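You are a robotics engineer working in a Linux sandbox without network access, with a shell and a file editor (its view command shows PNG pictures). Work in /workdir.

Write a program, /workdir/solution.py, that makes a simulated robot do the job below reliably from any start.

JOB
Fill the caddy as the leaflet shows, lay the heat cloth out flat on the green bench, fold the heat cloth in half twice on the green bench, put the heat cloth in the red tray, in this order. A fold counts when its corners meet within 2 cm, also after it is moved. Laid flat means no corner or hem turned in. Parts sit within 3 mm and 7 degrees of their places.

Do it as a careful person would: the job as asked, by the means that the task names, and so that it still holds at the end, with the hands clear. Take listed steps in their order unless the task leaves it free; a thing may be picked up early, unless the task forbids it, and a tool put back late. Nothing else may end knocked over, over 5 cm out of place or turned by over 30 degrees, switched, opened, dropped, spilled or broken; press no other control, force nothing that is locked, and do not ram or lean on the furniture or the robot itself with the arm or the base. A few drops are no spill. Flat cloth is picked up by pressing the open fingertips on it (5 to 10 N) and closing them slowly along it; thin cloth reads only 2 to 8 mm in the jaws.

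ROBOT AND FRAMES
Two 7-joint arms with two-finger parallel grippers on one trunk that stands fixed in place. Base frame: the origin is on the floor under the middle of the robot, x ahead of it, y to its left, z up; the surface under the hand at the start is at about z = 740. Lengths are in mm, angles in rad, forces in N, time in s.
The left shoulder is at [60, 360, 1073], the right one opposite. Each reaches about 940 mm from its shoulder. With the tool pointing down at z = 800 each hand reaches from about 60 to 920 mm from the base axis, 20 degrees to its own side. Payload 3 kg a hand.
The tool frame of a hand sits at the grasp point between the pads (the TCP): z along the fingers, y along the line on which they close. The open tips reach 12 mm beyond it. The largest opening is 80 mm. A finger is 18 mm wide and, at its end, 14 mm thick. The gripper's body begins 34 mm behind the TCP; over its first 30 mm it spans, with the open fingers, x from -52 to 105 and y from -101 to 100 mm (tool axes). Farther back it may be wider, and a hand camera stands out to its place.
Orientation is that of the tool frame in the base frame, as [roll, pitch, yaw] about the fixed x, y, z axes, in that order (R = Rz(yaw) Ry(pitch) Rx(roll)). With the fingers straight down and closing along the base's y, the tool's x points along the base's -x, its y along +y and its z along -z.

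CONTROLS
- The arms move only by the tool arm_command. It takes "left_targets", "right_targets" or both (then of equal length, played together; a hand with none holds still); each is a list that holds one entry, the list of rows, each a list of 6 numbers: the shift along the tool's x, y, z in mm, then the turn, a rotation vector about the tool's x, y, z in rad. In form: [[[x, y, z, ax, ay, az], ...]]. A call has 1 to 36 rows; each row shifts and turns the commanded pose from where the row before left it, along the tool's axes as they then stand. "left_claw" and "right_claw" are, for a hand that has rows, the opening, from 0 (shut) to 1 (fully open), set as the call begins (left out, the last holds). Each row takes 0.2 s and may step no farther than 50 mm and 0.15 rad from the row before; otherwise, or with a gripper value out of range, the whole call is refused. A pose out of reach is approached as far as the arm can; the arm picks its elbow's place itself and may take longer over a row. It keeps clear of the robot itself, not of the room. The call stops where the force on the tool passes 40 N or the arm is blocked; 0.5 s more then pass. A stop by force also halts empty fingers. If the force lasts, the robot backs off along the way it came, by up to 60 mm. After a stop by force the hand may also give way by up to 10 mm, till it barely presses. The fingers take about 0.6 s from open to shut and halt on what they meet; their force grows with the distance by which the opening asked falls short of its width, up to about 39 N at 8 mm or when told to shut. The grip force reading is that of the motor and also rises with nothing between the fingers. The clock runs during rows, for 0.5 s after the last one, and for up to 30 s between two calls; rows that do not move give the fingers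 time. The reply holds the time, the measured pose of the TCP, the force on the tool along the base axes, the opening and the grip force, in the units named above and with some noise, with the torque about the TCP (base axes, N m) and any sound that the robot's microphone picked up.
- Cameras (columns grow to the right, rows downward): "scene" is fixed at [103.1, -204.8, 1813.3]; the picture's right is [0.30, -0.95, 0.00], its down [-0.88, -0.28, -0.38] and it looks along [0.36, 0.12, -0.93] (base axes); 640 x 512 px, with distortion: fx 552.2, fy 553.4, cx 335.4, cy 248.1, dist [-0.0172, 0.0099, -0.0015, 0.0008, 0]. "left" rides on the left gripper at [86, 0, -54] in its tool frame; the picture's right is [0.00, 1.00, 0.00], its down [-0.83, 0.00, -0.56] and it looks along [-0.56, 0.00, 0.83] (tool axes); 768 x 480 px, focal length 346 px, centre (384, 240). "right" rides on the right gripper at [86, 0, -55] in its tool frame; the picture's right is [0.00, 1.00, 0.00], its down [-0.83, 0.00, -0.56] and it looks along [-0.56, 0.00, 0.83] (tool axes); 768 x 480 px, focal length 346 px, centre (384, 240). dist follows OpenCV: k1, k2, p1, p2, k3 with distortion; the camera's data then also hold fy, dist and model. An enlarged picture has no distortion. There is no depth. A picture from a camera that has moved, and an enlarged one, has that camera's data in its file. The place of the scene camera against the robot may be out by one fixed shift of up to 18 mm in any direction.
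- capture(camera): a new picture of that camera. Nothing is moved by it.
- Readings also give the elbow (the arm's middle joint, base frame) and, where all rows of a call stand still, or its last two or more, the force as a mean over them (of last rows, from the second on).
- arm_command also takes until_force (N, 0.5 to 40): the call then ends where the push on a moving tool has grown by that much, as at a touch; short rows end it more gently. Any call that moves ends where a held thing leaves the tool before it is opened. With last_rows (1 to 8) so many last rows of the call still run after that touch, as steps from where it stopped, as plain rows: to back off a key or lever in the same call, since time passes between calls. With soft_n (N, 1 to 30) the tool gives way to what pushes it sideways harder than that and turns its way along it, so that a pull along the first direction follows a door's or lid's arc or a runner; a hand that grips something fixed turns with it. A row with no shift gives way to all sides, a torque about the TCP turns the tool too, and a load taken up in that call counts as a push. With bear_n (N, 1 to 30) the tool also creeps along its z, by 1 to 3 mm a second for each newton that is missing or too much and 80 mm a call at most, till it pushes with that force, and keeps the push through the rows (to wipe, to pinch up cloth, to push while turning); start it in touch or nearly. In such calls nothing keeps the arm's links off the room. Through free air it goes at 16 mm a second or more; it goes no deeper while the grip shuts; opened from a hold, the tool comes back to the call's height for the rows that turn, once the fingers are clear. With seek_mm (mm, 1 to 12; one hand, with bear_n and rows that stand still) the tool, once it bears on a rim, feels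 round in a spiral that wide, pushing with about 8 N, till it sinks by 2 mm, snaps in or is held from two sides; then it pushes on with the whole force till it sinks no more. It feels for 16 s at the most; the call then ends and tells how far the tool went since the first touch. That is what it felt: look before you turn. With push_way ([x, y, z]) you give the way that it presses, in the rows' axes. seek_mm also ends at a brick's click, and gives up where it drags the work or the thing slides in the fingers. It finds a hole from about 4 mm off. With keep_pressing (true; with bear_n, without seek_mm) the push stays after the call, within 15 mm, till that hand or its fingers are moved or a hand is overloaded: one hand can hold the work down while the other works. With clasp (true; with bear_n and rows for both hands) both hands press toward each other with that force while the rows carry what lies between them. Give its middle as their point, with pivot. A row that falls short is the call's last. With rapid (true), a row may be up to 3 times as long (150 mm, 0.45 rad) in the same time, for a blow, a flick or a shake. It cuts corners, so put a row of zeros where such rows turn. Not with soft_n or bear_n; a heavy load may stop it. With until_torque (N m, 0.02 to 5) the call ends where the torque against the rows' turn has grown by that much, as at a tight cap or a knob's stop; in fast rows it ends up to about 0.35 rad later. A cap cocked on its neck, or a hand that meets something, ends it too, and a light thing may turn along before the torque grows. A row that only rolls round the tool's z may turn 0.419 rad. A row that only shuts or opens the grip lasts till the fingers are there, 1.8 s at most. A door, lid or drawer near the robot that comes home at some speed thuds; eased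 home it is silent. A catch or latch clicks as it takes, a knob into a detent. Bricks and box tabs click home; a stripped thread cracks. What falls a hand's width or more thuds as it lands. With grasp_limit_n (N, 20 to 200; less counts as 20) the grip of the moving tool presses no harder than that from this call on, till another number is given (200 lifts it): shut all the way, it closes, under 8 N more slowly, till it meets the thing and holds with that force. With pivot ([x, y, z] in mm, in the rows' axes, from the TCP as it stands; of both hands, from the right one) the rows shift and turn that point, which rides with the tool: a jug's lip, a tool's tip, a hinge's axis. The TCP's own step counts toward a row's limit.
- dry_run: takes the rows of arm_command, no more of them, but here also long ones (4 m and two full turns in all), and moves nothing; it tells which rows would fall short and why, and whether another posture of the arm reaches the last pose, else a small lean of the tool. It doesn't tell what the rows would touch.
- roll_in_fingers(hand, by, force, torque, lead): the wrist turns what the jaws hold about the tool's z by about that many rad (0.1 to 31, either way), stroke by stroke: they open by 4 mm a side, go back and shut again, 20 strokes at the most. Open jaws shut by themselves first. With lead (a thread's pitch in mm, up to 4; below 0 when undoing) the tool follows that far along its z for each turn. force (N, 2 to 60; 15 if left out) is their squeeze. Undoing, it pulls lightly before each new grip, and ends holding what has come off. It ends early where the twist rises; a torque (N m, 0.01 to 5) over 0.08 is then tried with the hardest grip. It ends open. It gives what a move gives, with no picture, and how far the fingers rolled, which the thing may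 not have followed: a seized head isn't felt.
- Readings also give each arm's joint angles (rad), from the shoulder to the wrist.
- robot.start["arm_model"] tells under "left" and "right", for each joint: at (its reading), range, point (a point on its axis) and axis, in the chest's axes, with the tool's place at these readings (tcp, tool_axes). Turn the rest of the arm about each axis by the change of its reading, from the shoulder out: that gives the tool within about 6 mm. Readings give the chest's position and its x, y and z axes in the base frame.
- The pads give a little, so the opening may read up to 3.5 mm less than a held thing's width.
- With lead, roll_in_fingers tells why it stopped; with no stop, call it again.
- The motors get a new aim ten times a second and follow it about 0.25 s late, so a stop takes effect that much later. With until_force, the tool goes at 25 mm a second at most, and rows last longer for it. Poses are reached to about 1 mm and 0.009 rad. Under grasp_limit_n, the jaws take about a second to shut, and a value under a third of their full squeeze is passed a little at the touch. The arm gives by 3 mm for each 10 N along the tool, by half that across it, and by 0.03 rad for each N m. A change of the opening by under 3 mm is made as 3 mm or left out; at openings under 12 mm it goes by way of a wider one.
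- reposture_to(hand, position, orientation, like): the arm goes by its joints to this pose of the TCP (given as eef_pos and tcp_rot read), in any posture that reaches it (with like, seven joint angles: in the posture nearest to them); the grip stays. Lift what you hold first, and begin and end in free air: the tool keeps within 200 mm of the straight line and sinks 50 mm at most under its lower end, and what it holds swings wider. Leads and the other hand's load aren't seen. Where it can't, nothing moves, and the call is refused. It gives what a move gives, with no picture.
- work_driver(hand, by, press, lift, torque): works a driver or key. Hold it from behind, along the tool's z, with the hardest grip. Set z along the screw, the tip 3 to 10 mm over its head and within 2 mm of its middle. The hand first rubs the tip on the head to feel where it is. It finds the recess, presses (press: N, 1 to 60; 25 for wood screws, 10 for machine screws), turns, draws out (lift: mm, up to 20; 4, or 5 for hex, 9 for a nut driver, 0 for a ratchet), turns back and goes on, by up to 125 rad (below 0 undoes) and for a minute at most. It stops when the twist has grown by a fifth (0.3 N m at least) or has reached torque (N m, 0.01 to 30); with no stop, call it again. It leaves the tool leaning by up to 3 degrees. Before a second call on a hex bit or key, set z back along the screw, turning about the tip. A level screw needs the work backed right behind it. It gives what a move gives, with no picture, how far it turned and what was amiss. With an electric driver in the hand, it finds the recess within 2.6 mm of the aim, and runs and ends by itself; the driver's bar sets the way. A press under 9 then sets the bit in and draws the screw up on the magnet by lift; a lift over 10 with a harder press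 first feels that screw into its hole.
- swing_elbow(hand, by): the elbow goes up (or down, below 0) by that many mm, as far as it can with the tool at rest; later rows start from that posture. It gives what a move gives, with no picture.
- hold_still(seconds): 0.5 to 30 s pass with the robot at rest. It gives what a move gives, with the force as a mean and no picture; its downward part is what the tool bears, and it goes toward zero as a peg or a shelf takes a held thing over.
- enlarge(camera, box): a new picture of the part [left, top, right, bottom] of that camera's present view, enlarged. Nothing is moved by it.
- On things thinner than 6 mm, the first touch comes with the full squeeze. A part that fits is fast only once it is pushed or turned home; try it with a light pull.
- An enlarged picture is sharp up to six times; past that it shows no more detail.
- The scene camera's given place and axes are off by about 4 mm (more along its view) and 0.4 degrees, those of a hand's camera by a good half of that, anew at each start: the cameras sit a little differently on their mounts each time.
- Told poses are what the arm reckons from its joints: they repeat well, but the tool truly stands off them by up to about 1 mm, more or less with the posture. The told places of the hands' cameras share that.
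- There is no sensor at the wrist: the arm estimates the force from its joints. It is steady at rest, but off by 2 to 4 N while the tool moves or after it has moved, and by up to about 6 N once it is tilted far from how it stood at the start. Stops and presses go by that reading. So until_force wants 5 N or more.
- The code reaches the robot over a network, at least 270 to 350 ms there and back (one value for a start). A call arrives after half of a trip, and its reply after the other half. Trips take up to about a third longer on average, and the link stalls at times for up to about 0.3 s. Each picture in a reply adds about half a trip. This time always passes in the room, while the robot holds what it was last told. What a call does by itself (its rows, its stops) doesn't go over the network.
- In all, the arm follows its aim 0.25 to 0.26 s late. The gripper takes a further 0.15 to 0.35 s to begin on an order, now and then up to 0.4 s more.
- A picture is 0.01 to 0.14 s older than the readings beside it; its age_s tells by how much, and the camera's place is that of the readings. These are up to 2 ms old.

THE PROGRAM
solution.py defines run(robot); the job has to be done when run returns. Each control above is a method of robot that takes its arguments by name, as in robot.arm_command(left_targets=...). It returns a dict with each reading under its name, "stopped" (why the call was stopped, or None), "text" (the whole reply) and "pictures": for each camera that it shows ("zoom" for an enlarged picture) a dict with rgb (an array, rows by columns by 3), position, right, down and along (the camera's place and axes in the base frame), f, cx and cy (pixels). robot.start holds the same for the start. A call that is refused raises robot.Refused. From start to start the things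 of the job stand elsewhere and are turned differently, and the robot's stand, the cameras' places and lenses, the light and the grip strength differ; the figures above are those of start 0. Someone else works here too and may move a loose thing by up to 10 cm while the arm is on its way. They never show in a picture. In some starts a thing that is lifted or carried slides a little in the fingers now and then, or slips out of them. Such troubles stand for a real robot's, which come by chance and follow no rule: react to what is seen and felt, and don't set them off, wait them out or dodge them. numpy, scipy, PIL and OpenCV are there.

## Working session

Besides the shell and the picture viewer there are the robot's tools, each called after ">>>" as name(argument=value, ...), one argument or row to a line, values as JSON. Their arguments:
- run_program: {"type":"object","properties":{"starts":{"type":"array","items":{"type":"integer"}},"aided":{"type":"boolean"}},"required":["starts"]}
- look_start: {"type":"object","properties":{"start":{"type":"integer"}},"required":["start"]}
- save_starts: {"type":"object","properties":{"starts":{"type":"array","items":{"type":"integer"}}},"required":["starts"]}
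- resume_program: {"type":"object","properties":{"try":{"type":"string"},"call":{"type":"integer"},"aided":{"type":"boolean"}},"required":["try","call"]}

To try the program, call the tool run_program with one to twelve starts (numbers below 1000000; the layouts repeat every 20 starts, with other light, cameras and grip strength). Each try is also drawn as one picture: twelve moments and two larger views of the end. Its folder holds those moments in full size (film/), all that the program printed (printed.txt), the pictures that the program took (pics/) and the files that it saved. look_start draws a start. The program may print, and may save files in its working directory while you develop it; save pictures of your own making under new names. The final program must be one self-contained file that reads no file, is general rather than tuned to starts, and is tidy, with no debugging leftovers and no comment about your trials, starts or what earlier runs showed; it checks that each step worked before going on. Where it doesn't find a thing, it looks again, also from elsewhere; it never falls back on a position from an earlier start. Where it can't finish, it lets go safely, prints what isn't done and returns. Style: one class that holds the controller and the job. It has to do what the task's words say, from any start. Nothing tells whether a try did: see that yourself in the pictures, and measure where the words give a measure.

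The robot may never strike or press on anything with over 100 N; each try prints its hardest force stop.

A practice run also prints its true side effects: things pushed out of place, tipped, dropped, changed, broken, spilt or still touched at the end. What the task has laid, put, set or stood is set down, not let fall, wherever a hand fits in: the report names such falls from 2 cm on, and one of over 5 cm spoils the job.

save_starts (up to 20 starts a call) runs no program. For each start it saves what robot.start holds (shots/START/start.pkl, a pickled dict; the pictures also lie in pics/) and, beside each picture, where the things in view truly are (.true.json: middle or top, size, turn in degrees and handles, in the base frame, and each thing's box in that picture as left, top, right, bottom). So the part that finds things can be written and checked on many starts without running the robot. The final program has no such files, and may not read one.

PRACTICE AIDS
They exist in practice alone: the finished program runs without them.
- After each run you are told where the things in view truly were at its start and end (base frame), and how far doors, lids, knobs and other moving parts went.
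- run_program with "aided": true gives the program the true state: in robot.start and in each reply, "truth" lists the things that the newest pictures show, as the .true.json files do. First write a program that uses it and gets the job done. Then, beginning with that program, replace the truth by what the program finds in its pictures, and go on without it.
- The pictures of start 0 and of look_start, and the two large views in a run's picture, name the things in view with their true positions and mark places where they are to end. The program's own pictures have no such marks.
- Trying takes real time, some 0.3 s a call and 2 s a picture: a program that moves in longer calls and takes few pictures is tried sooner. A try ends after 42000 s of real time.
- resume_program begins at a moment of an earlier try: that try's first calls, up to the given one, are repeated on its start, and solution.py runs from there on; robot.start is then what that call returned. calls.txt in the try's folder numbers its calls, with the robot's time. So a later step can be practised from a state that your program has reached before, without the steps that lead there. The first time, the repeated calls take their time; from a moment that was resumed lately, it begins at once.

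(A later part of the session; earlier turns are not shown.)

```bash
cd /workdir && wc -l src/*.py dev/*.py && cat src/30_cloth_vision.py
```

```text
   501 src/10_vision.py
   164 src/20_hand.py
   148 src/30_cloth_vision.py
   251 src/35_cloth_plans.py
   168 src/40_control.py
   307 src/50_caddy.py
   272 src/60_cloth.py
   168 src/70_fold.py
    14 dev/G.py
    22 dev/Q.py
    13 dev/S.py
    23 dev/V.py
     7 dev/Z.py
    19 dev/data.py
     8 dev/ed.py
    87 dev/hooks.py
    53 dev/lab_base.py
    23 dev/lay.py
   109 dev/lib.py
    18 dev/mont.py
     8 dev/plotlay.py
    14 dev/pstat.py
     4 dev/run_all.py
    12 dev/run_caddy.py
    20 dev/run_drop.py
     6 dev/run_fold.py
    17 dev/run_hang.py
    46 dev/run_lab.py
    37 dev/run_lab0.py
    85 dev/run_lab2.py
     4 dev/run_look.py
    66 dev/run_mid.py
     1 dev/run_resume.py
    71 dev/run_rev.py
    17 dev/run_rub.py
     8 dev/run_spread.py
    16 dev/run_sweep.py
    41 dev/run_sym.py
    90 dev/run_tent.py
    76 dev/run_wide.py
    44 dev/smoke.py
     7 dev/steps.py
     9 dev/tflaw.py
    19 dev/tlay.py
    18 dev/tlying.py
    20 dev/tparts.py
    25 dev/tplan.py
     8 dev/truth.py
    31 dev/tslip.py
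    33 dev/tsurvey.py
    17 dev/tv.py
     2 dev/two.py
  3247 total


# ---------------------------------------------------------------- seeing the cloth

CLOTH = 330.0
CLOTH_TOP = BENCH + 1.5


def height_map(views, cells):
    """The height of the surface over each cell, from where the grain of the views agrees best."""
    def smooth(image, width):
        return cv2.GaussianBlur(image, (0, 0), width)

    grains = []
    for view in views:
        grey = np.log(view.rgb.mean(-1) + 10)
        grain = smooth(grey, 0.8) - smooth(grey, 3.0)
        grains.append(np.dstack([grain / np.sqrt(smooth(grain ** 2, 3.0) + 1e-5), view.free]))
    levels = np.r_[np.arange(-3, 15, 1.0), np.arange(15, 70, 2.0)]
    agreement = []
    for level in levels:
        seen = [sample(view, grain, at(cells, BENCH + level)) for view, grain in zip(views, grains)]
        pairs = [(one[..., 1] * other[..., 1], one[..., 0] * other[..., 0]) for one, other in combinations(seen, 2)]
        agreement.append(smooth(sum(free * match for free, match in pairs), 3.0)
                         / np.maximum(smooth(sum(free for free, _ in pairs), 3.0), 0.5))
    return np.float32(levels[np.argmax(agreement, 0)]), np.max(agreement, 0)


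def mounting_shift(views, cells):
    """How far a camera is out sideways, from two views that it took at one place, half a turn apart."""
    points, step = at(cells, CLOTH_TOP), cells[1, 0, 0] - cells[0, 0, 0]
    first, second = (cv2.GaussianBlur(blend([view], 'bench', points)[0], (0, 0), 2) for view in views)
    free = grown(blend(views, 'bench', points)[1] > 1.99, -12)
    with suppress(cv2.error):
        warp = cv2.findTransformECC(first, second, np.eye(2, 3, dtype=np.float32), cv2.MOTION_TRANSLATION,
                                    (3, 50, 1e-5), np.uint8(free), 5)[1]
        return np.clip(warp[::-1, 2] * step @ views[0].axes[:2, :2] / 2, -9, 9)
    return np.zeros(2)


def outline_of(mask, cells, spacing=2.0):
    """The border of a mask as evenly spaced points, counterclockwise."""
    border = max(cv2.findContours(np.uint8(mask), cv2.RETR_EXTERNAL, cv2.CHAIN_APPROX_NONE)[0], key=len)[:, 0]
    points = cells[border[:, 1], border[:, 0]]
    points = sum(np.roll(points, shift, 0) * weight for shift, weight in ((-1, 0.25), (0, 0.5), (1, 0.25)))
    if cv2.contourArea(np.float32(points), oriented=True) < 0:
        points = points[::-1]
    lengths = np.r_[0, np.cumsum(norm(np.diff(points, axis=0)))]
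    return np.column_stack([np.interp(np.arange(0, lengths[-1], spacing), lengths, axis) for axis in points.T])


def find_cloth(views, cells, allowed):
    """The cloth as the views show it: its mask, heights, outline and share of its full area. Or None."""
    step = cells[1, 0, 0] - cells[0, 0, 0]
    colour, _ = blend(views, 'cloth', at(cells, CLOTH_TOP))
    mask = largest(opened(binary_fill_holes((colour > 0.6) & allowed), 2 / step))
    if mask.sum() * step ** 2 < 0.05 * CLOTH ** 2:
        return None
    heights = cv2.medianBlur(height_map(views, cells)[0], 5)
    return Record(cells=cells, mask=mask, heights=heights, outline=outline_of(mask, cells),
                  centre=cells[mask].mean(0), share=mask.sum() * step ** 2 / CLOTH ** 2)


def value_at(cloth, values, points):
    """The values of a map of the cloth's cells at points."""
    indices = (points - cloth.cells[0, 0]) / (cloth.cells[1, 0, 0] - cloth.cells[0, 0, 0])
    return map_coordinates(np.float32(values), np.moveaxis(indices, -1, 0), order=1)


def height_near(cloth, place, radius, percentile=70):
    near = cloth.mask & (norm(cloth.cells - place) < radius)
    return float(np.percentile(cloth.heights[near], percentile)) if near.any() else 0.0


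def meeting(first, second):
    """Where two lines meet, each given by a point and a direction."""
    normal = across(second[1])
    slope = first[1] @ normal
    return first[0] + first[1] * ((second[0] - first[0]) @ normal) / (slope if abs(slope) > 1e-6 else 1e-6)


def find_tips(cloth):
    """The tips of the cloth's outline, each with its two hems and how much it looks like a true corner."""
    outline = cloth.outline
    back, ahead = (np.roll(outline, shift, 0) - outline for shift in (11, -11))
    angles = (bearing(back.T) - bearing(ahead.T)) % 360
    tips = []
    for index in np.flatnonzero((angles == minimum_filter1d(angles, 21, mode='wrap')) & (angles < 150)):
        arms = [outline[(index + way * np.arange(4, 19)) % len(outline)] for way in (1, -1)]
        lines = [(arm.mean(0), unit(arm[-5:].mean(0) - arm[:5].mean(0))) for arm in arms]
        bend = max(np.ptp((arm - point) @ across(way)) for arm, (point, way) in zip(arms, lines))
        blunt = norm(meeting(*lines) - outline[index])
        inward = heading(bearing(ahead[index]) + angles[index] / 2)
        height = height_near(cloth, outline[index] + inward * 14, 14)
        likeness = (np.interp(angles[index], (30, 75, 103, 125, 150), (0.7, 1, 1, 0.4, 0.2))
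                    * np.interp(height, (4, 10, 25), (1, 0.6, 0.35)) * np.interp(bend, (2, 8), (1, 0.6))
                    * np.interp(blunt, (3, 9), (1, 0.6)))
        tips.append(Record(place=meeting(*lines) if blunt < 4 else outline[index], hems=[way for _, way in lines],
                           inward=inward, angle=angles[index], height=height, bend=bend, blunt=blunt,
                           likeness=likeness))
    return tips


def fit_quadrangle(outline):
    """The corners, counterclockwise, of the four-sided shape that an outline follows."""
    corners = cv2.boxPoints(cv2.minAreaRect(np.float32(outline))).astype(float)
    if cv2.contourArea(np.float32(corners), oriented=True) < 0:
        corners = corners[::-1]
    for reach in (25, 8, 4):
        lines = []
        for start, end in zip(corners, np.roll(corners, -1, 0)):
            way, length = unit(end - start), norm(end - start)
            along, inside = (outline - start) @ way, (outline - start) @ across(way)
            near = (along > 20) & (along < length - 20) & (np.abs(inside) < reach)
            slope, offset = np.polyfit(along[near], inside[near], 1) if near.sum() > 20 else (0, 0)
            lines.append((start + across(way) * offset, unit(way + across(way) * slope)))
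        corners = np.array([meeting(lines[index - 1], lines[index]) for index in range(4)])
    return corners


def find_flaws(cloth):
    """Where the cloth falls short of a full square or stands up, likeliest first.

    Each flaw has its place on the outline, the way out from there, and how far the cloth is missing.
    Of two opposite hems, the one that is turned in is the thicker.
    """
    outline, tree = cloth.outline, KDTree(cloth.outline)
    corners = fit_quadrangle(outline)
    sides = np.roll(corners, -1, 0) - corners
    lacks = np.maximum(CLOTH + 3 - norm(sides), 0)
    shares = np.linspace(0.15, 0.85, 15)[:, None]
    flaws = []
    for index, (corner, side) in enumerate(zip(corners, sides)):
        hem = corner + side * shares - across(unit(side)) * np.interp(shares, (0, 1), lacks[[index - 1, index - 3]])
        for points, limit in ((corner[None], 8), (hem, 13)):
            depths, nearest = tree.query(points)
            raised_by = [height_near(cloth, place, 14) - 9 for place in outline[nearest]]
            depths = np.maximum(depths * (value_at(cloth, cloth.mask, points) < 0.5), raised_by)
            if depths.max() > limit:
                weights = np.cumsum(depths ** 3)
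                middle = np.searchsorted(weights, weights[-1] / 2)
                place = outline[nearest[middle]]
                way = unit(points[middle] - place + 10 * unit(points.mean(0) - corners.mean(0)))
                flaws.append(Record(place=place, way=way, depth=depths[middle],
                                    height=height_near(cloth, place - way * 8, 20)))
    flaws = [flaw for flaw in flaws if flaw.height > 4.5 or not any(
        flaw.way @ other.way < -0.95 and other.height >= flaw.height + 2 for other in flaws)]
    return sorted(flaws, key=lambda flaw: -flaw.depth * min(flaw.height + 1, 8))
```

```bash
cd /workdir && cat src/35_cloth_plans.py
```

```text
# ---------------------------------------------------------------- planning for the cloth
# A pinch has a place, an opening, and the direction along which it raises a ridge of cloth.

FINGERTIP = np.array([0.0, 0.0, 12.0])
HANG = 1120.0   # height from which the cloth hangs free
INSET = 15.0    # how far from a side of the cloth the fingers take it


def tip_pinch(cloth, tip, toward):
    """The pinch for a tip of the outline. A flat or blunt one is taken by its hem, others from both sides.

    Where the cloth lies doubled along a diagonal, only the upper one of the two corners is taken.
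    """
    side = 1 if tip.hems[0] @ unit(toward - tip.place) > tip.hems[1] @ unit(toward - tip.place) else -1
    hem = tip.hems[side < 0]
    inward = across(hem) * side
    flat = max(tip.height, height_near(cloth, tip.place + hem * INSET + inward * 41, 9)) < 6
    triangle = cv2.minEnclosingTriangle(np.float32(cloth.outline[:, None]))[0] / CLOTH ** 2
    if cloth.share > max(0.42, 0.84 * triangle) and norm(tip.place - cloth.centre) < 195:
        return Record(place=tip.place + hem * 24 + inward * 40, along=bearing(hem), opening=40, roll=0.0, kind='upper')
    if flat and 70 < tip.angle < 115 and tip.bend < 4:
        return Record(place=tip.place + hem * INSET + inward * 16, along=bearing(hem), opening=36, roll=2.0 * side, kind='corner')
    if tip.angle > 118:
        along = across(tip.inward) * np.sign(across(tip.inward) @ (toward - tip.place))
        return Record(place=tip.place + tip.inward * 18, along=bearing(along), opening=44,
                      roll=3.0 * np.sign(across(along) @ tip.inward), kind='blunt')
    middle = tip.place + tip.inward * np.interp(tip.angle, (45, 118), (26, 16))
    offsets = np.arange(-34.0, 35)
    covered = offsets[value_at(cloth, cloth.mask, middle + across(tip.inward) * offsets[:, None]) > 0.5]
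    low, high = covered.min(initial=0), covered.max(initial=0)
    return Record(place=middle + across(tip.inward) * (low + high) / 2, along=bearing(tip.inward),
                  opening=np.clip(high - low + 18, 36, 76), roll=0.0, kind='straddle')


def hand_points(pose):
    """Points on the bulky parts of a hand."""
    body = [(x, y, -z) for x in (-27, 27) for y in range(-100, 101, 25) for z in (35, 100)]
    rest = [(x, 0, -z) for x in (-52, 106) for z in (48, 100)] + [(*point, -180) for point in ring(58, 12)[0]]
    return pose[:3] + orientation(pose).apply(body + rest)


def bench_poses(hand, place, yaw, roll, opening, points):
    """The poses with the fingertips on the bench that are in reach and clear, best first, with their costs."""
    poses = np.array([
        pose_with(FINGERTIP, at(place, BENCH + np.abs(np.sin(np.radians([pitch, roll]))) @ (9, opening / 2 + 12)),
                  tool_pose(place, 0, yaw, pitch, roll)) for pitch in (0, -8, 8, -16, 16, -24, 24, 32)])
    poses = poses[np.maximum(strain(hand, poses), strain(hand, raised(poses, 900))) < 0]
    rooms = clearance(poses, opening, points[norm(points[:, :2] - place) < 300], closing=True) if len(poses) else []
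    return sorted(((pose, 0.25 * abs(pose[4]) + 0.7 * max(15 - room, 0))
                   for pose, room in zip(poses, rooms) if room > 5), key=lambda each: each[1])


def bench_pose(*arguments):
    """The best of these poses, or None, with its cost."""
    return next(iter(bench_poses(*arguments)), (None, np.inf))


def air_pose(hand, place, height, yaw):
    """A pose in the air, leaning no more than the arm's reach needs."""
    leans = sorted(product(range(-40, 41, 10), repeat=2), key=lambda lean: np.hypot(*lean))
    poses = np.array([tool_pose(place, height, yaw, *lean) for lean in leans])
    return poses[np.maximum(strain(hand, poses), 0).argmin()]


def facing(station):
    """The poses of hands that face each other at a station: (x, y, height, direction, distance)."""
    x, y, height, angle, span = station
    return {hand: air_pose(hand, (x, y) - heading(angle + yaw) * span / 2, height, angle + yaw)
            for hand, yaw in OUTWARD.items()}


def pinch_plans(pinches, points):
    """Ways to make one or two pinches, best first: the pose of each hand, its pinch, and a cost."""
    plans = []
    for hands in (['left', 'right'], ['right', 'left']):
        held = dict(zip(hands, pinches))
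        options = []
        for hand, pinch in held.items():
            other = held.get(OTHER[hand])
            line = bearing(other.place - pinch.place) if other else pinch.along
            natural = OUTWARD[hand] + wrap(line - OUTWARD[hand]) + wrap(pinch.along - line)
            options.append([
                [(pose, cost + 0.08 * abs(turn) * bool(other) + 4 * (wrap(line - OUTWARD[hand] + 20) / 90) ** 2)
                 for pose, cost in bench_poses(hand, pinch.place, natural + turn, pinch.roll * (-1 if turn else 1),
                                               pinch.opening, points)] for turn in (0, -180, 180)])
        for leans in product(*options):
            for choice in sorted(product(*leans), key=lambda choice: sum(cost for _, cost in choice)):
                poses, costs = zip(*choice)
                if len(poses) == 1 or clearance(poses[0], 80, hand_points(poses[1]))[0] > 20:
                    plans.append(Record(poses=dict(zip(hands, poses)), pinches=held, cost=sum(costs)))
                    break
    return sorted(plans, key=lambda plan: plan.cost)


def pair_worth(cloth, first, second):
    """How likely two tips are to be the two ends of one hem."""
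    span = second.place - first.place
    one_sided = abs(np.sign((cloth.cells[cloth.mask] - first.place) @ across(span)).mean())
    return (first.likeness + second.likeness + 0.5 * one_sided
            + np.interp(norm(span), (140, 290, 340, 360), (0, 0.6, 0.6, -0.4)))


def spreading_plans(cloth, tips, points):
    """Ways to take the cloth by two tips, or else by one, best first."""
    pairs = sorted(((pair_worth(cloth, *pair), pair) for pair in combinations(tips, 2)
                    if norm(pair[0].place - pair[1].place) > 140), key=lambda each: -each[0])
    plans = []
    for worth, (first, second) in pairs[:8]:
        for plan in pinch_plans([tip_pinch(cloth, first, second.place), tip_pinch(cloth, second, first.place)], points)[:3]:
            plan.cost -= 50 * worth
            plans.append(plan)
    for tip in tips:
        for plan in pinch_plans([tip_pinch(cloth, tip, cloth.centre)], points)[:2]:
            plan.cost -= 50 * tip.likeness
            plans.append(plan)
    return sorted(plans, key=lambda plan: plan.cost)


def stroke_plans(cloth, flaw, points):
    """Ways to stroke outward over a flaw, best first; if it can, the other hand pins the cloth meanwhile."""
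    start, end = flaw.place - flaw.way * (flaw.depth + 26), flaw.place + flaw.way * (flaw.depth + 14)
    inside = cloth.cells[grown(cloth.mask, -20)]
    plans = []
    for distance in (170, 220, None):
        spots = [end] + ([inside[norm(inside - start + flaw.way * distance).argmin()]] if distance else [])
        tips = [Record(place=spot, along=bearing(flaw.way * side), opening=0, roll=0.0, kind='stroke')
                for spot, side in zip(spots, (-1, 1))]
        for plan in pinch_plans(tips, points)[:3]:
            plan.hand, *others = plan.poses
            plan.stroke = np.r_[end - start, 0, 0, 0, 0]
            plan.poses[plan.hand] = plan.poses[plan.hand] - plan.stroke + (0, 0, 4.4, 0, 0, 0)
            plan.cost += 0 if distance else 100
            if all(clearance(plan.poses[plan.hand], 0, hand_points(plan.poses[other]))[0] > 20 for other in others):
                plans.append(plan)
    return sorted(plans, key=lambda plan: plan.cost)


def halving_plans(corners, points):
    """Ways to pinch both ends of a middle line of the flat cloth, best first."""
    middles = (corners + np.roll(corners, -1, 0)) / 2
    plans = []
    for ends in (middles[::2], middles[1::2]):
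        plans += pinch_plans([Record(place=end + unit(other - end) * INSET, along=bearing(other - end), kind='fold',
                                     opening=40, roll=0.0) for end, other in (ends, ends[::-1])], points)
    return sorted(plans, key=lambda plan: plan.cost)


def halving_paths(poses, place):
    """Each hand's way to lift the cloth, lay it at a pose, and press the new crease forward and flat.

    The way down is shallow at first, so that the hems trail, and then drags the layers no more.
    """
    stations = [(-240, 196), (-240, 171), (-82, 110), (-38, 60), (-7, 20), (0, 7),
                (2, 26), (4, 18), (11, 13), (16, 8), (19, 2)]
    left, right = poses['left'], poses['right']
    middle, turn = (left + right)[:2] / 2, wrap(place[2] + 90 - bearing(left - right), 180)
    return {hand: np.array([pose + (0, 0, 196, 0, 0, 0)] + [
        np.r_[placed((65 + ahead, 0), place) + turned(pose[:2] - middle, turn), pose[2:] + (rise, turn, 0, 0)]
        for ahead, rise in stations]) for hand, pose in poses.items()}


def side_toward(corners, direction):
    """The middle of the side of a quadrangle that faces a direction, and the way in from there."""
    middles = (corners + np.roll(corners, -1, 0)) / 2
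    index = (middles @ heading(direction)).argmax()
    return middles[index], across(unit(corners[index - 3] - corners[index]))


def quartering_plans(middle, inward, lead, places, points):
    """Ways to take a halved cloth by the middle of its crease and lay it at one of the places, best first.

    The hand leans by 45 degrees as it rises, so that the cloth hangs flat from that point, folded again,
    with all its corners lowest. It is laid along its diagonal; the half that leads comes to lie below.
    At last the hand turns back, which bends the held end of the new crease up into a fin.
    """
    stations = [(-290, 260), (-290, 232), (-112, 150), (-52, 82), (-10, 27), (0, 9)]
    bends = [(0, 8.4, 0.25), (0, 7.4, 0.5), (0, 6.4, 0.75), (0, 5.4, 1), (-3, 4.4, 1)]
    spot, twist, plans = middle + inward * 19, 45 * np.sign(across(heading(lead)) @ inward), []
    for hand, side, turns in product(SHOULDERS, (1, -1), (-360, 0, 360)):
        pinch = pose_with(FINGERTIP, at(spot, BENCH + 3.4), tool_pose(spot, 0, bearing(inward * side) + turns, -22 * side))
        lift = pinch + [np.r_[inward * 30, 120, 0, 10 * side, 0], np.r_[inward * 140, 265, 0, 45 * side, 0]]
        if strain(hand, np.vstack([pinch, raised(pinch, 900), lift])).max() > 0 or clearance(pinch, 42, points)[0] < 8:
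            continue
        for (rank, place), turn in product(enumerate(places), (0, -360, 360)):
            end, lean = placed((88, 0), place), np.r_[0, 0, 0, pinch[3] + wrap(place[2] - lead) + turn, 23 * side, 0]
            lay = [pose_with(FINGERTIP, at(end + heading(place[2]) * ahead, BENCH + 3 + rise), lean) for ahead, rise in stations]
            bend = [pose_with(FINGERTIP, at(end + heading(place[2] + twist) * ahead, BENCH + 3 + rise),
                              lean + np.r_[0, 0, 0, twist, -45 * side, 0] * share) for ahead, rise, share in bends]
            slack = -strain(hand, np.vstack([pinch, lift, lay, bend])).max()
            if slack > 0 and clearance(lay + bend, 30, points).min() > 10:
                plans.append(Record(poses={hand: pinch}, path=np.vstack([lift, lay, bend]), place=place, twist=twist,
                                    pinches={hand: Record(place=spot, along=bearing(inward), opening=42)},
                                    cost=rank + abs(lean[3] - pinch[3]) / 20 - min(slack, 30)))
                break
    return sorted(plans, key=lambda plan: plan.cost)


def stowing_path(grip, angle, tray):
    """The way on which a hand draws the folded cloth, whose diagonal has an angle, square into the tray.

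    The cloth trails like a cart, and the hand turns with it. It never hangs, so its layers stay together.
    """
    knots = np.repeat(grip[:2] + grid((-240, -240), (241, 241), 20).reshape(-1, 2), 4, 0)
    corners = tray[2] + np.resize([-135, -45, 45, 135], len(knots))
    shares = np.linspace(0, 1, 21)[:, None, None]
    points = (1 - shares) ** 2 * grip[:2] + 2 * shares * (1 - shares) * knots + shares ** 2 * (tray[:2] + heading(corners) * 80)
    steps, turns, skews = np.diff(points, axis=0), [0 * corners], []
    for step in steps:
        skews.append(wrap(bearing(step.T) - angle - turns[-1]))
        turns.append(turns[-1] + np.degrees(np.sin(np.radians(skews[-1])) * norm(step) / 150))
    rises = np.minimum(3 + norm(points - grip[:2]), 60)
    paths = grip + np.dstack([points - grip[:2], rises, turns, 0 * points])
    costs = (np.abs(wrap(angle + turns[-1] - corners)) + 0.15 * np.abs(skews).max(0) + 0.02 * norm(steps).sum(0)
             + np.maximum(strain('right', paths.reshape(-1, 6)), 0).reshape(rises.shape).max(0))
    path = paths[1:, costs.argmin()]
    return np.vstack([path, path[-1] + np.r_[heading(corners[costs.argmin()]) * 22, -54, 0, 0, 0]])


def resting_places(room_at, area, angles, wish):
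    """Poses near a wish at which the points of an area have room, best first; early angles are liked better."""
    centres = grid((310, -330), (800, 200), 20).reshape(-1, 2)
    found = []
    for rank, angle in enumerate(angles):
        room = room_at(centres[:, None] + turned(area, angle)).min(1)
        costs = 0.1 * norm(centres - wish) + 2 * rank + np.interp(room, (-200, 15, 35, 70), (700, 40, 8, 0))
        found += [(cost, np.append(centre, angle)) for cost, centre in zip(costs, centres)]
    return [pose for _, pose in sorted(found, key=lambda each: each[0])[:250]]


def work_square(room_at, points):
    """The pose at which the spread cloth has most room while both hands reach its corners, and that room."""
    centres = grid((330, -330), (800, 200), 10).reshape(-1, 2)
    area = np.vstack([ring(1.0, 56, square=True)[0], grid((-1, -1), (1.1, 1.1), 0.4).reshape(-1, 2)]) * CLOTH / 2
    spots = {hand: np.array([(-1, y), (1, y)]) * (CLOTH / 2 - INSET) for hand, y in (('left', 1), ('right', -1))}
    found = []
    for angle in range(-30, 31, 5):
        room = room_at(centres[:, None] + turned(area, angle)).min(1)
        cost = 0.2 * abs(angle) + np.interp(room, (-200, 15, 35, 70), (700, 25, 5, 0))
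        for hand, corners in spots.items():
            level = norm(centres[:, None] + turned(corners, angle) - SHOULDERS[hand][:2])
            cost += 0.15 * np.maximum(level.max(1) - 680, 0) + 0.15 * np.maximum(350 - level.min(1), 0)
        found += [(cost[index], np.append(centres[index], angle), room[index]) for index in np.argsort(cost)[:40]]

    def full_cost(candidate):
        cost, pose, _ = candidate
        return cost + sum(min(bench_pose(hand, place, OUTWARD[hand] + pose[2], 0, 40, points)[1], 40)
                          for hand, corners in spots.items() for place in placed(corners, pose))

    return min(sorted(found, key=lambda candidate: candidate[0])[:200], key=full_cost)[1:]
```

```bash
cd /workdir && cat src/60_cloth.py
```

```text
    # ------------------------------------------------------------ handling the cloth

    def free_room(self, cells):
        """How far places are from the things on the bench and from its edge."""
        return np.minimum(self.room_at(cells), -gap(self.bench, cells))

    def spot_cloth(self):
        """The rough place of the cloth, from wide views."""
        cells = grid((150, -700), (1000, 700), 5)
        views = [self.look_from(place, 1230) for place in ((520, 150), (520, -80))]
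        for view, thing in product(views, self.things()):
            hide(view, thing)
        mask = largest(heap(views, cells) & (gap(self.bench, cells) < -10))
        return cells[mask].mean(0) if mask.any() else self.tray[:2]

    def see_tray(self):
        """Measure the tray's place again, with the right camera."""
        views = [self.look_from(self.tray[:2] + shift, 1230, hand='right') for shift in ((30, 250), (30, 0))]
        self.cameras['right'].cast = views[0].cast = views[1].cast = colour_cast(views)
        self.tray = find_tray(views, find_bench(views))

    def align_camera(self, hand):
        """Correct the place of a hand's camera, by looking down at the bench both ways round."""
        place = (SHOULDERS[hand][:2] + (420, 0)) * (1, 0.45)
        yaw = bearing(place - SHOULDERS[hand][:2])
        views = [self.look_from(place, 1230, 34, yaw + turn, hand=hand) for turn in (90, -90)]
        shift = mounting_shift(views, grid(place - 300, place + 300, 1.5))
        self.note('aligned', hand, shift)
        self.cameras[hand].error[:2] += shift

    def see_cloth(self, place):
        """The cloth from three places above it. Follows it if it is not where it was expected."""
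        for _ in range(4):
            hand, yaw = ('left', 70) if norm(place - self.tray[:2]) > 170 else ('right', -70)
            views = [self.look_from(place + turned(offset, yaw), 1230, 34, yaw, at(place, BENCH), 235, hand)
                     for offset in ((105, -60), (105, 60), (30, 0))]
            for view, thing in product(views, self.things()):
                hide(view, thing)
            cells = grid(place - 260, place + 260, 1.25)
            cloth = find_cloth(views, cells, gap(self.bench, cells) < -3)
            self.note('cloth', cloth and (cloth.centre, cloth.share))
            if cloth is None:
                place = self.spot_cloth()
                continue
            cloth.views = views
            middle = (cloth.outline.min(0) + cloth.outline.max(0)) / 2
            if norm(middle - place) < 20 or norm(cloth.outline - place).max() < 250:
                break
            place = middle
        if cloth is None:
            raise Unfinished('the cloth was not found')
        return cloth

    def has_cloth(self, hand):
        return 0.9 < self.width(hand) < 25 and self.readings[hand + '_finger_force'] > 2.5

    def approach(self, plans):
        """Bring the open hands over the pinches of the first plan that the arms can follow, and give it."""
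        for hand in SHOULDERS:
            self.park(hand)
        for plan in plans:
            paths = {hand: self.way(hand, self.pose(hand), raised(pose, 880), 960) for hand, pose in plan.poses.items()}
            onward = getattr(plan, 'path', ())
            if self.can_follow({hand: np.vstack([paths[hand], pose, *onward]) for hand, pose in plan.poses.items()}):
                if self.move(paths, opening={hand: pinch.opening for hand, pinch in plan.pinches.items()}, rest=1):
                    return plan
                for hand in SHOULDERS:
                    self.park(hand)
        return None

    def touch(self, poses, heights):
        """Lower hands over the cloth's heights to their poses on the bench, the last bit slowly."""
        def above(rises):
            return {hand: [pose + (0, 0, rise, 0, 0, 0) for rise in rises(hand)] for hand, pose in poses.items()}

        if not self.move(above(lambda hand: [8 + heights[hand]]), step=15):
            return False
        self.move(above(lambda hand: [4, 2.8, 1.8, 0.8, 0, -0.6, -1.2]), step=4, until_force=25)
        return True

    def pinch(self, poses, heights):
        """Raise a ridge of cloth between the pressed fingertips, ease off and shut them on it.

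        Gives the hands that then hold it.
        """
        if not self.touch(poses, heights):
            return []
        self.grip(poses, None, rows=3, bear_n=7)
        pressed = {hand: self.pose(hand) for hand in poses}
        self.note('pressed', [(h, self.pose(h)[2].round(1), self.force(h)) for h in poses])
        self.grip(poses, np.clip(0.42 * min(map(self.width, poses)), 14, 17), rows=2, bear_n=7)
        self.shut_on_ridge(pressed)
        return [hand for hand in poses if self.has_cloth(hand)]

    def shut_on_ridge(self, pressed):
        """Rise a little from the poses at which the hands bore down, and shut them."""
        rise = 2.0 if self.readings['stopped'] else 4.1  # a stop has already taken the give out of the arms
        self.move({hand: pose + (0, 0, rise, 0, 0, 0) for hand, pose in pressed.items()}, step=4, rest=2)
        self.grip(pressed, 0, rows=2)
        self.note('pinch', [(h, self.pose(h)[2].round(1), self.width(h), self.readings[h + '_finger_force']) for h in pressed])

    def take_cloth(self, cloth, plan):
        """Make the pinches of a plan; where one misses, try a wider one further in. Gives the hands that hold."""
        poses = plan.poses
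        heights = {hand: 0.6 * height_near(cloth, pose[:2], 25) for hand, pose in poses.items()}
        self.note('kinds', {hand: pinch.kind for hand, pinch in plan.pinches.items()})
        hands = self.pinch(poses, heights)
        missed = {hand: pose for hand, pose in poses.items() if hand not in hands}
        if missed:
            self.move({hand: raised(self.pose(hand), pose[2] + 15 + heights[hand]) for hand, pose in missed.items()}, step=8)
            self.grip(missed, 50, rows=3)
            self.note('kinds', {hand: 'retry' for hand in missed})
            again = {hand: bench_pose(hand, pose[:2] + unit(cloth.centre - pose[:2]) * 22, pose[3], 0, 50, self.obstacles())[0] for hand, pose in missed.items()}
            if all(pose is not None for pose in again.values()):
                hands += self.pinch(again, heights)
        return hands

    def release(self, hands, opening=36):
        """Let go of the cloth and rise from it slowly."""
        self.grip(hands, opening, rows=2)
        self.rise(hands)

    def rise(self, hands):
        self.move({hand: [self.pose(hand) + (0, 0, 15, 0, 0, 0)] for hand in hands}, step=5)
        self.move({hand: [raised(self.pose(hand), 900)] for hand in hands}, step=22)

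    def line(self):
        """The middle between the hands, the direction square to the line that joins them, and their distance."""
        left, right = self.pose('left'), self.pose('right')
        return (left + right)[:2] / 2, bearing(left - right) - 90, norm((left - right)[:2])

    def swing(self, stations, **options):
        """Lead both hands, facing each other, through stations (x, y, height, direction, distance)."""
        middle, angle, span = self.line()
        stations = np.vstack([np.r_[middle, self.pose('left')[2], angle, span], stations])
        paths = {hand: [] for hand in SHOULDERS}
        for index, (start, end) in enumerate(zip(stations, stations[1:])):
            count = int(max(norm(end[:3] - start[:3]) / 90, abs(end[3] - start[3]) / 15)) + 1
            for share in np.arange(1, count + 1) / count:
                for hand, pose in facing(start + (end - start) * share).items():
                    if index == 0:
                        pose[3:] += (1 - share) * (self.pose(hand) - facing(start)[hand])[3:]
                    paths[hand].append(pose)
        return self.move(paths, **options)

    def lay_with_both(self, way, flip):
        """Lift the cloth by two points, stretch it, and lay it on the work square along a way (1 or -1)."""
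        middle, angle, span = self.line()
        span = min(span, max(span - 20, 150))
        if not self.move({hand: raised(self.pose(hand), max(860, self.pose(hand)[2])) for hand in SHOULDERS}, step=22):
            return
        x, y, turn = self.square
        self.swing([(*(middle + (x, y)) / 2, 1050, angle, span), (x, y, HANG, turn, span)], rest=1)
        self.note('hanging', self.line(), [(self.width(h), self.force(h)) for h in SHOULDERS])
        if not all(map(self.has_cloth, SHOULDERS)):
            return
        loose = self.swing([(x, y, HANG, turn, CLOTH - 2 * INSET + 8)], step=2.5, until_force=6)
        span = self.line()[2] - (0 if loose else 12)
        self.note('taut', span, [(self.width(h), self.force(h)) for h in SHOULDERS])
        if not all(map(self.has_cloth, SHOULDERS)):
            return
        ahead = heading(turn) * way
        for reach in range(125 if flip else 147, 0, -12):
            end = facing((*(self.square[:2] + ahead * reach), 0, turn, span))
            ends = {hand: bench_pose(hand, pose[:2], pose[3], 0, 40, self.obstacles())[0] for hand, pose in end.items()}
            if all(pose is not None for pose in ends.values()):
                break
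        else:
            raise Unfinished('there is no room to lay the cloth out')
        end = self.square[:2] + ahead * reach
        for run in range(380, 320, -10):
            hem = np.array([end - ahead * run + across(ahead) * side for side in range(-165, 166, 33)])
            if self.room_at(hem).min() > 5:
                break
        start = (*(end - ahead * run), 1075, turn, span)
        self.note('lay', way, reach, run)
        self.swing([(*start[:2], HANG - 15, turn, span), start], step=30, rest=3)
        paths = {hand: [] for hand in SHOULDERS}
        for share in (0.25, 0.5, 0.75):
            for hand, pose in facing((*(end - ahead * (run - (run - 10) * share)), 1075 - 310 * share, turn, span)).items():
                paths[hand].append(pose)
        for hand, pose in ends.items():
            paths[hand].append(pose + np.r_[-10 * ahead, 13, 0, 0, 0])
        if self.move(paths):
            self.move({hand: pose + (0, 0, 5, 0, 0, 0) for hand, pose in ends.items()}, step=10)
            self.note('laid', [self.width(h) for h in SHOULDERS])
            self.release(list(SHOULDERS))

    def lay_with_one(self, hand):
        """Lift the cloth by one point and lay it along a diagonal of the work square."""
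        self.park(OTHER[hand])
        side = 1 if hand == 'left' else -1
        ahead = heading(self.square[2] + 45 * side)
        for reach in range(190, 0, -15):
            end = self.square[:2] + ahead * reach
            pose = bench_pose(hand, end, bearing(ahead), 0, 40, self.obstacles())[0]
            if pose is not None:
                break
        else:
            raise Unfinished('there is no room to lay the cloth out')
        now = self.pose(hand)
        self.move({hand: raised(now, max(860, now[2]))}, step=22)
        self.move({hand: [air_pose(hand, (now[:2] + self.square[:2]) / 2, 1100, now[3]), air_pose(hand, self.square[:2], 1200, pose[3])]
                   + [air_pose(hand, end - ahead * 400, 1200, pose[3])]}, rest=3)
        self.move({hand: [air_pose(hand, end - ahead * 400 * share, 765 + 435 * share, pose[3]) for share in (0.75, 0.5, 0.25)]
                   + [pose + (0, 0, 13, 0, 0, 0)]})
        self.move({hand: pose + (0, 0, 5, 0, 0, 0)}, step=10)
        self.note('laid one', hand, self.width(hand))
        self.release([hand])

    def put_cloth_down(self):
        """If the cloth is still held, lay it out with one hand."""
        holding = list(filter(self.has_cloth, SHOULDERS))
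        if holding:
            self.grip(holding[1:] or [OTHER[holding[0]]], 50, rows=2)
            self.lay_with_one(holding[0])

    def stroke(self, cloth, flaw):
        """Stroke outward over a flaw with shut fingers. That opens what is turned in on top."""
        plan = self.approach(stroke_plans(cloth, flaw, self.obstacles()))
        if plan is None:
            return
        self.show(cloth, plan, f'stroke {flaw.depth:.0f}')
        if self.touch(plan.poses, dict.fromkeys(plan.poses, 4)):
            self.note('pinned', [(h, self.pose(h)[2].round(1), self.force(h)) for h in plan.poses])
            self.move({plan.hand: self.pose(plan.hand) + plan.stroke}, step=6)
            self.note('stroked', [(h, self.pose(h)[2].round(1), self.force(h)) for h in plan.poses])
        self.rise(plan.poses)

    def relay(self, cloth, flip, missed):
        """Take the cloth by its tips and lay it out, turned over if asked. False if a pinch missed."""
        tips = find_tips(cloth)
        for tip in tips:
            tip.likeness *= 0.5 ** sum(norm(tip.place - spot) < 45 for spot in missed)
        plan = self.approach(spreading_plans(cloth, tips, self.obstacles()))
        if plan is None:
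            raise Unfinished('the cloth is out of reach')
        self.show(cloth, plan, ('FLIP ' if flip else '') + ' '.join(p.kind[:2] for h, p in sorted(plan.pinches.items())))
        hands = self.take_cloth(cloth, plan)
        if len(hands) < len(plan.poses) and len(missed) < 4:
            missed += [pinch.place for hand, pinch in plan.pinches.items() if hand not in hands]
            self.release(list(plan.poses))
            return False
        if len(hands) == 2:
            middle, angle, _ = self.line()
            self.lay_with_both(1 if ((middle - cloth.centre) @ heading(angle) > 0) != flip else -1, flip)
        self.put_cloth_down()
        return True

    def spread_cloth(self, rounds=30):
        """Lay the cloth out and stroke it smooth till it lies flat.

        What stroking does not open is turned in underneath; then the cloth is laid the other side up.
        """
        place, missed, stroked = self.spot_cloth(), [], []
        for _ in range(rounds):
            cloth = self.see_cloth(place)
            place, flaws = cloth.centre, find_flaws(cloth)
            self.note('flaws', [(f.place.round(), round(f.depth), round(f.height, 1)) for f in flaws])
            if not flaws:
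                self.show(cloth, None, 'FLAT')
                return cloth
            nearly = cloth.share > 0.8 and max(flaw.depth for flaw in flaws) < 75
            fresh = [flaw for flaw in flaws if not any(
                norm(flaw.place - old.place) < 30 and flaw.depth > 0.7 * old.depth for old in stroked)]
            if nearly and fresh and len(stroked) < 8:
                stroked.append(fresh[0])
                self.stroke(cloth, fresh[0])
            elif self.relay(cloth, nearly, missed):
                place, missed, stroked = self.square[:2], [], []
        raise Unfinished('the cloth could not be laid flat')
```

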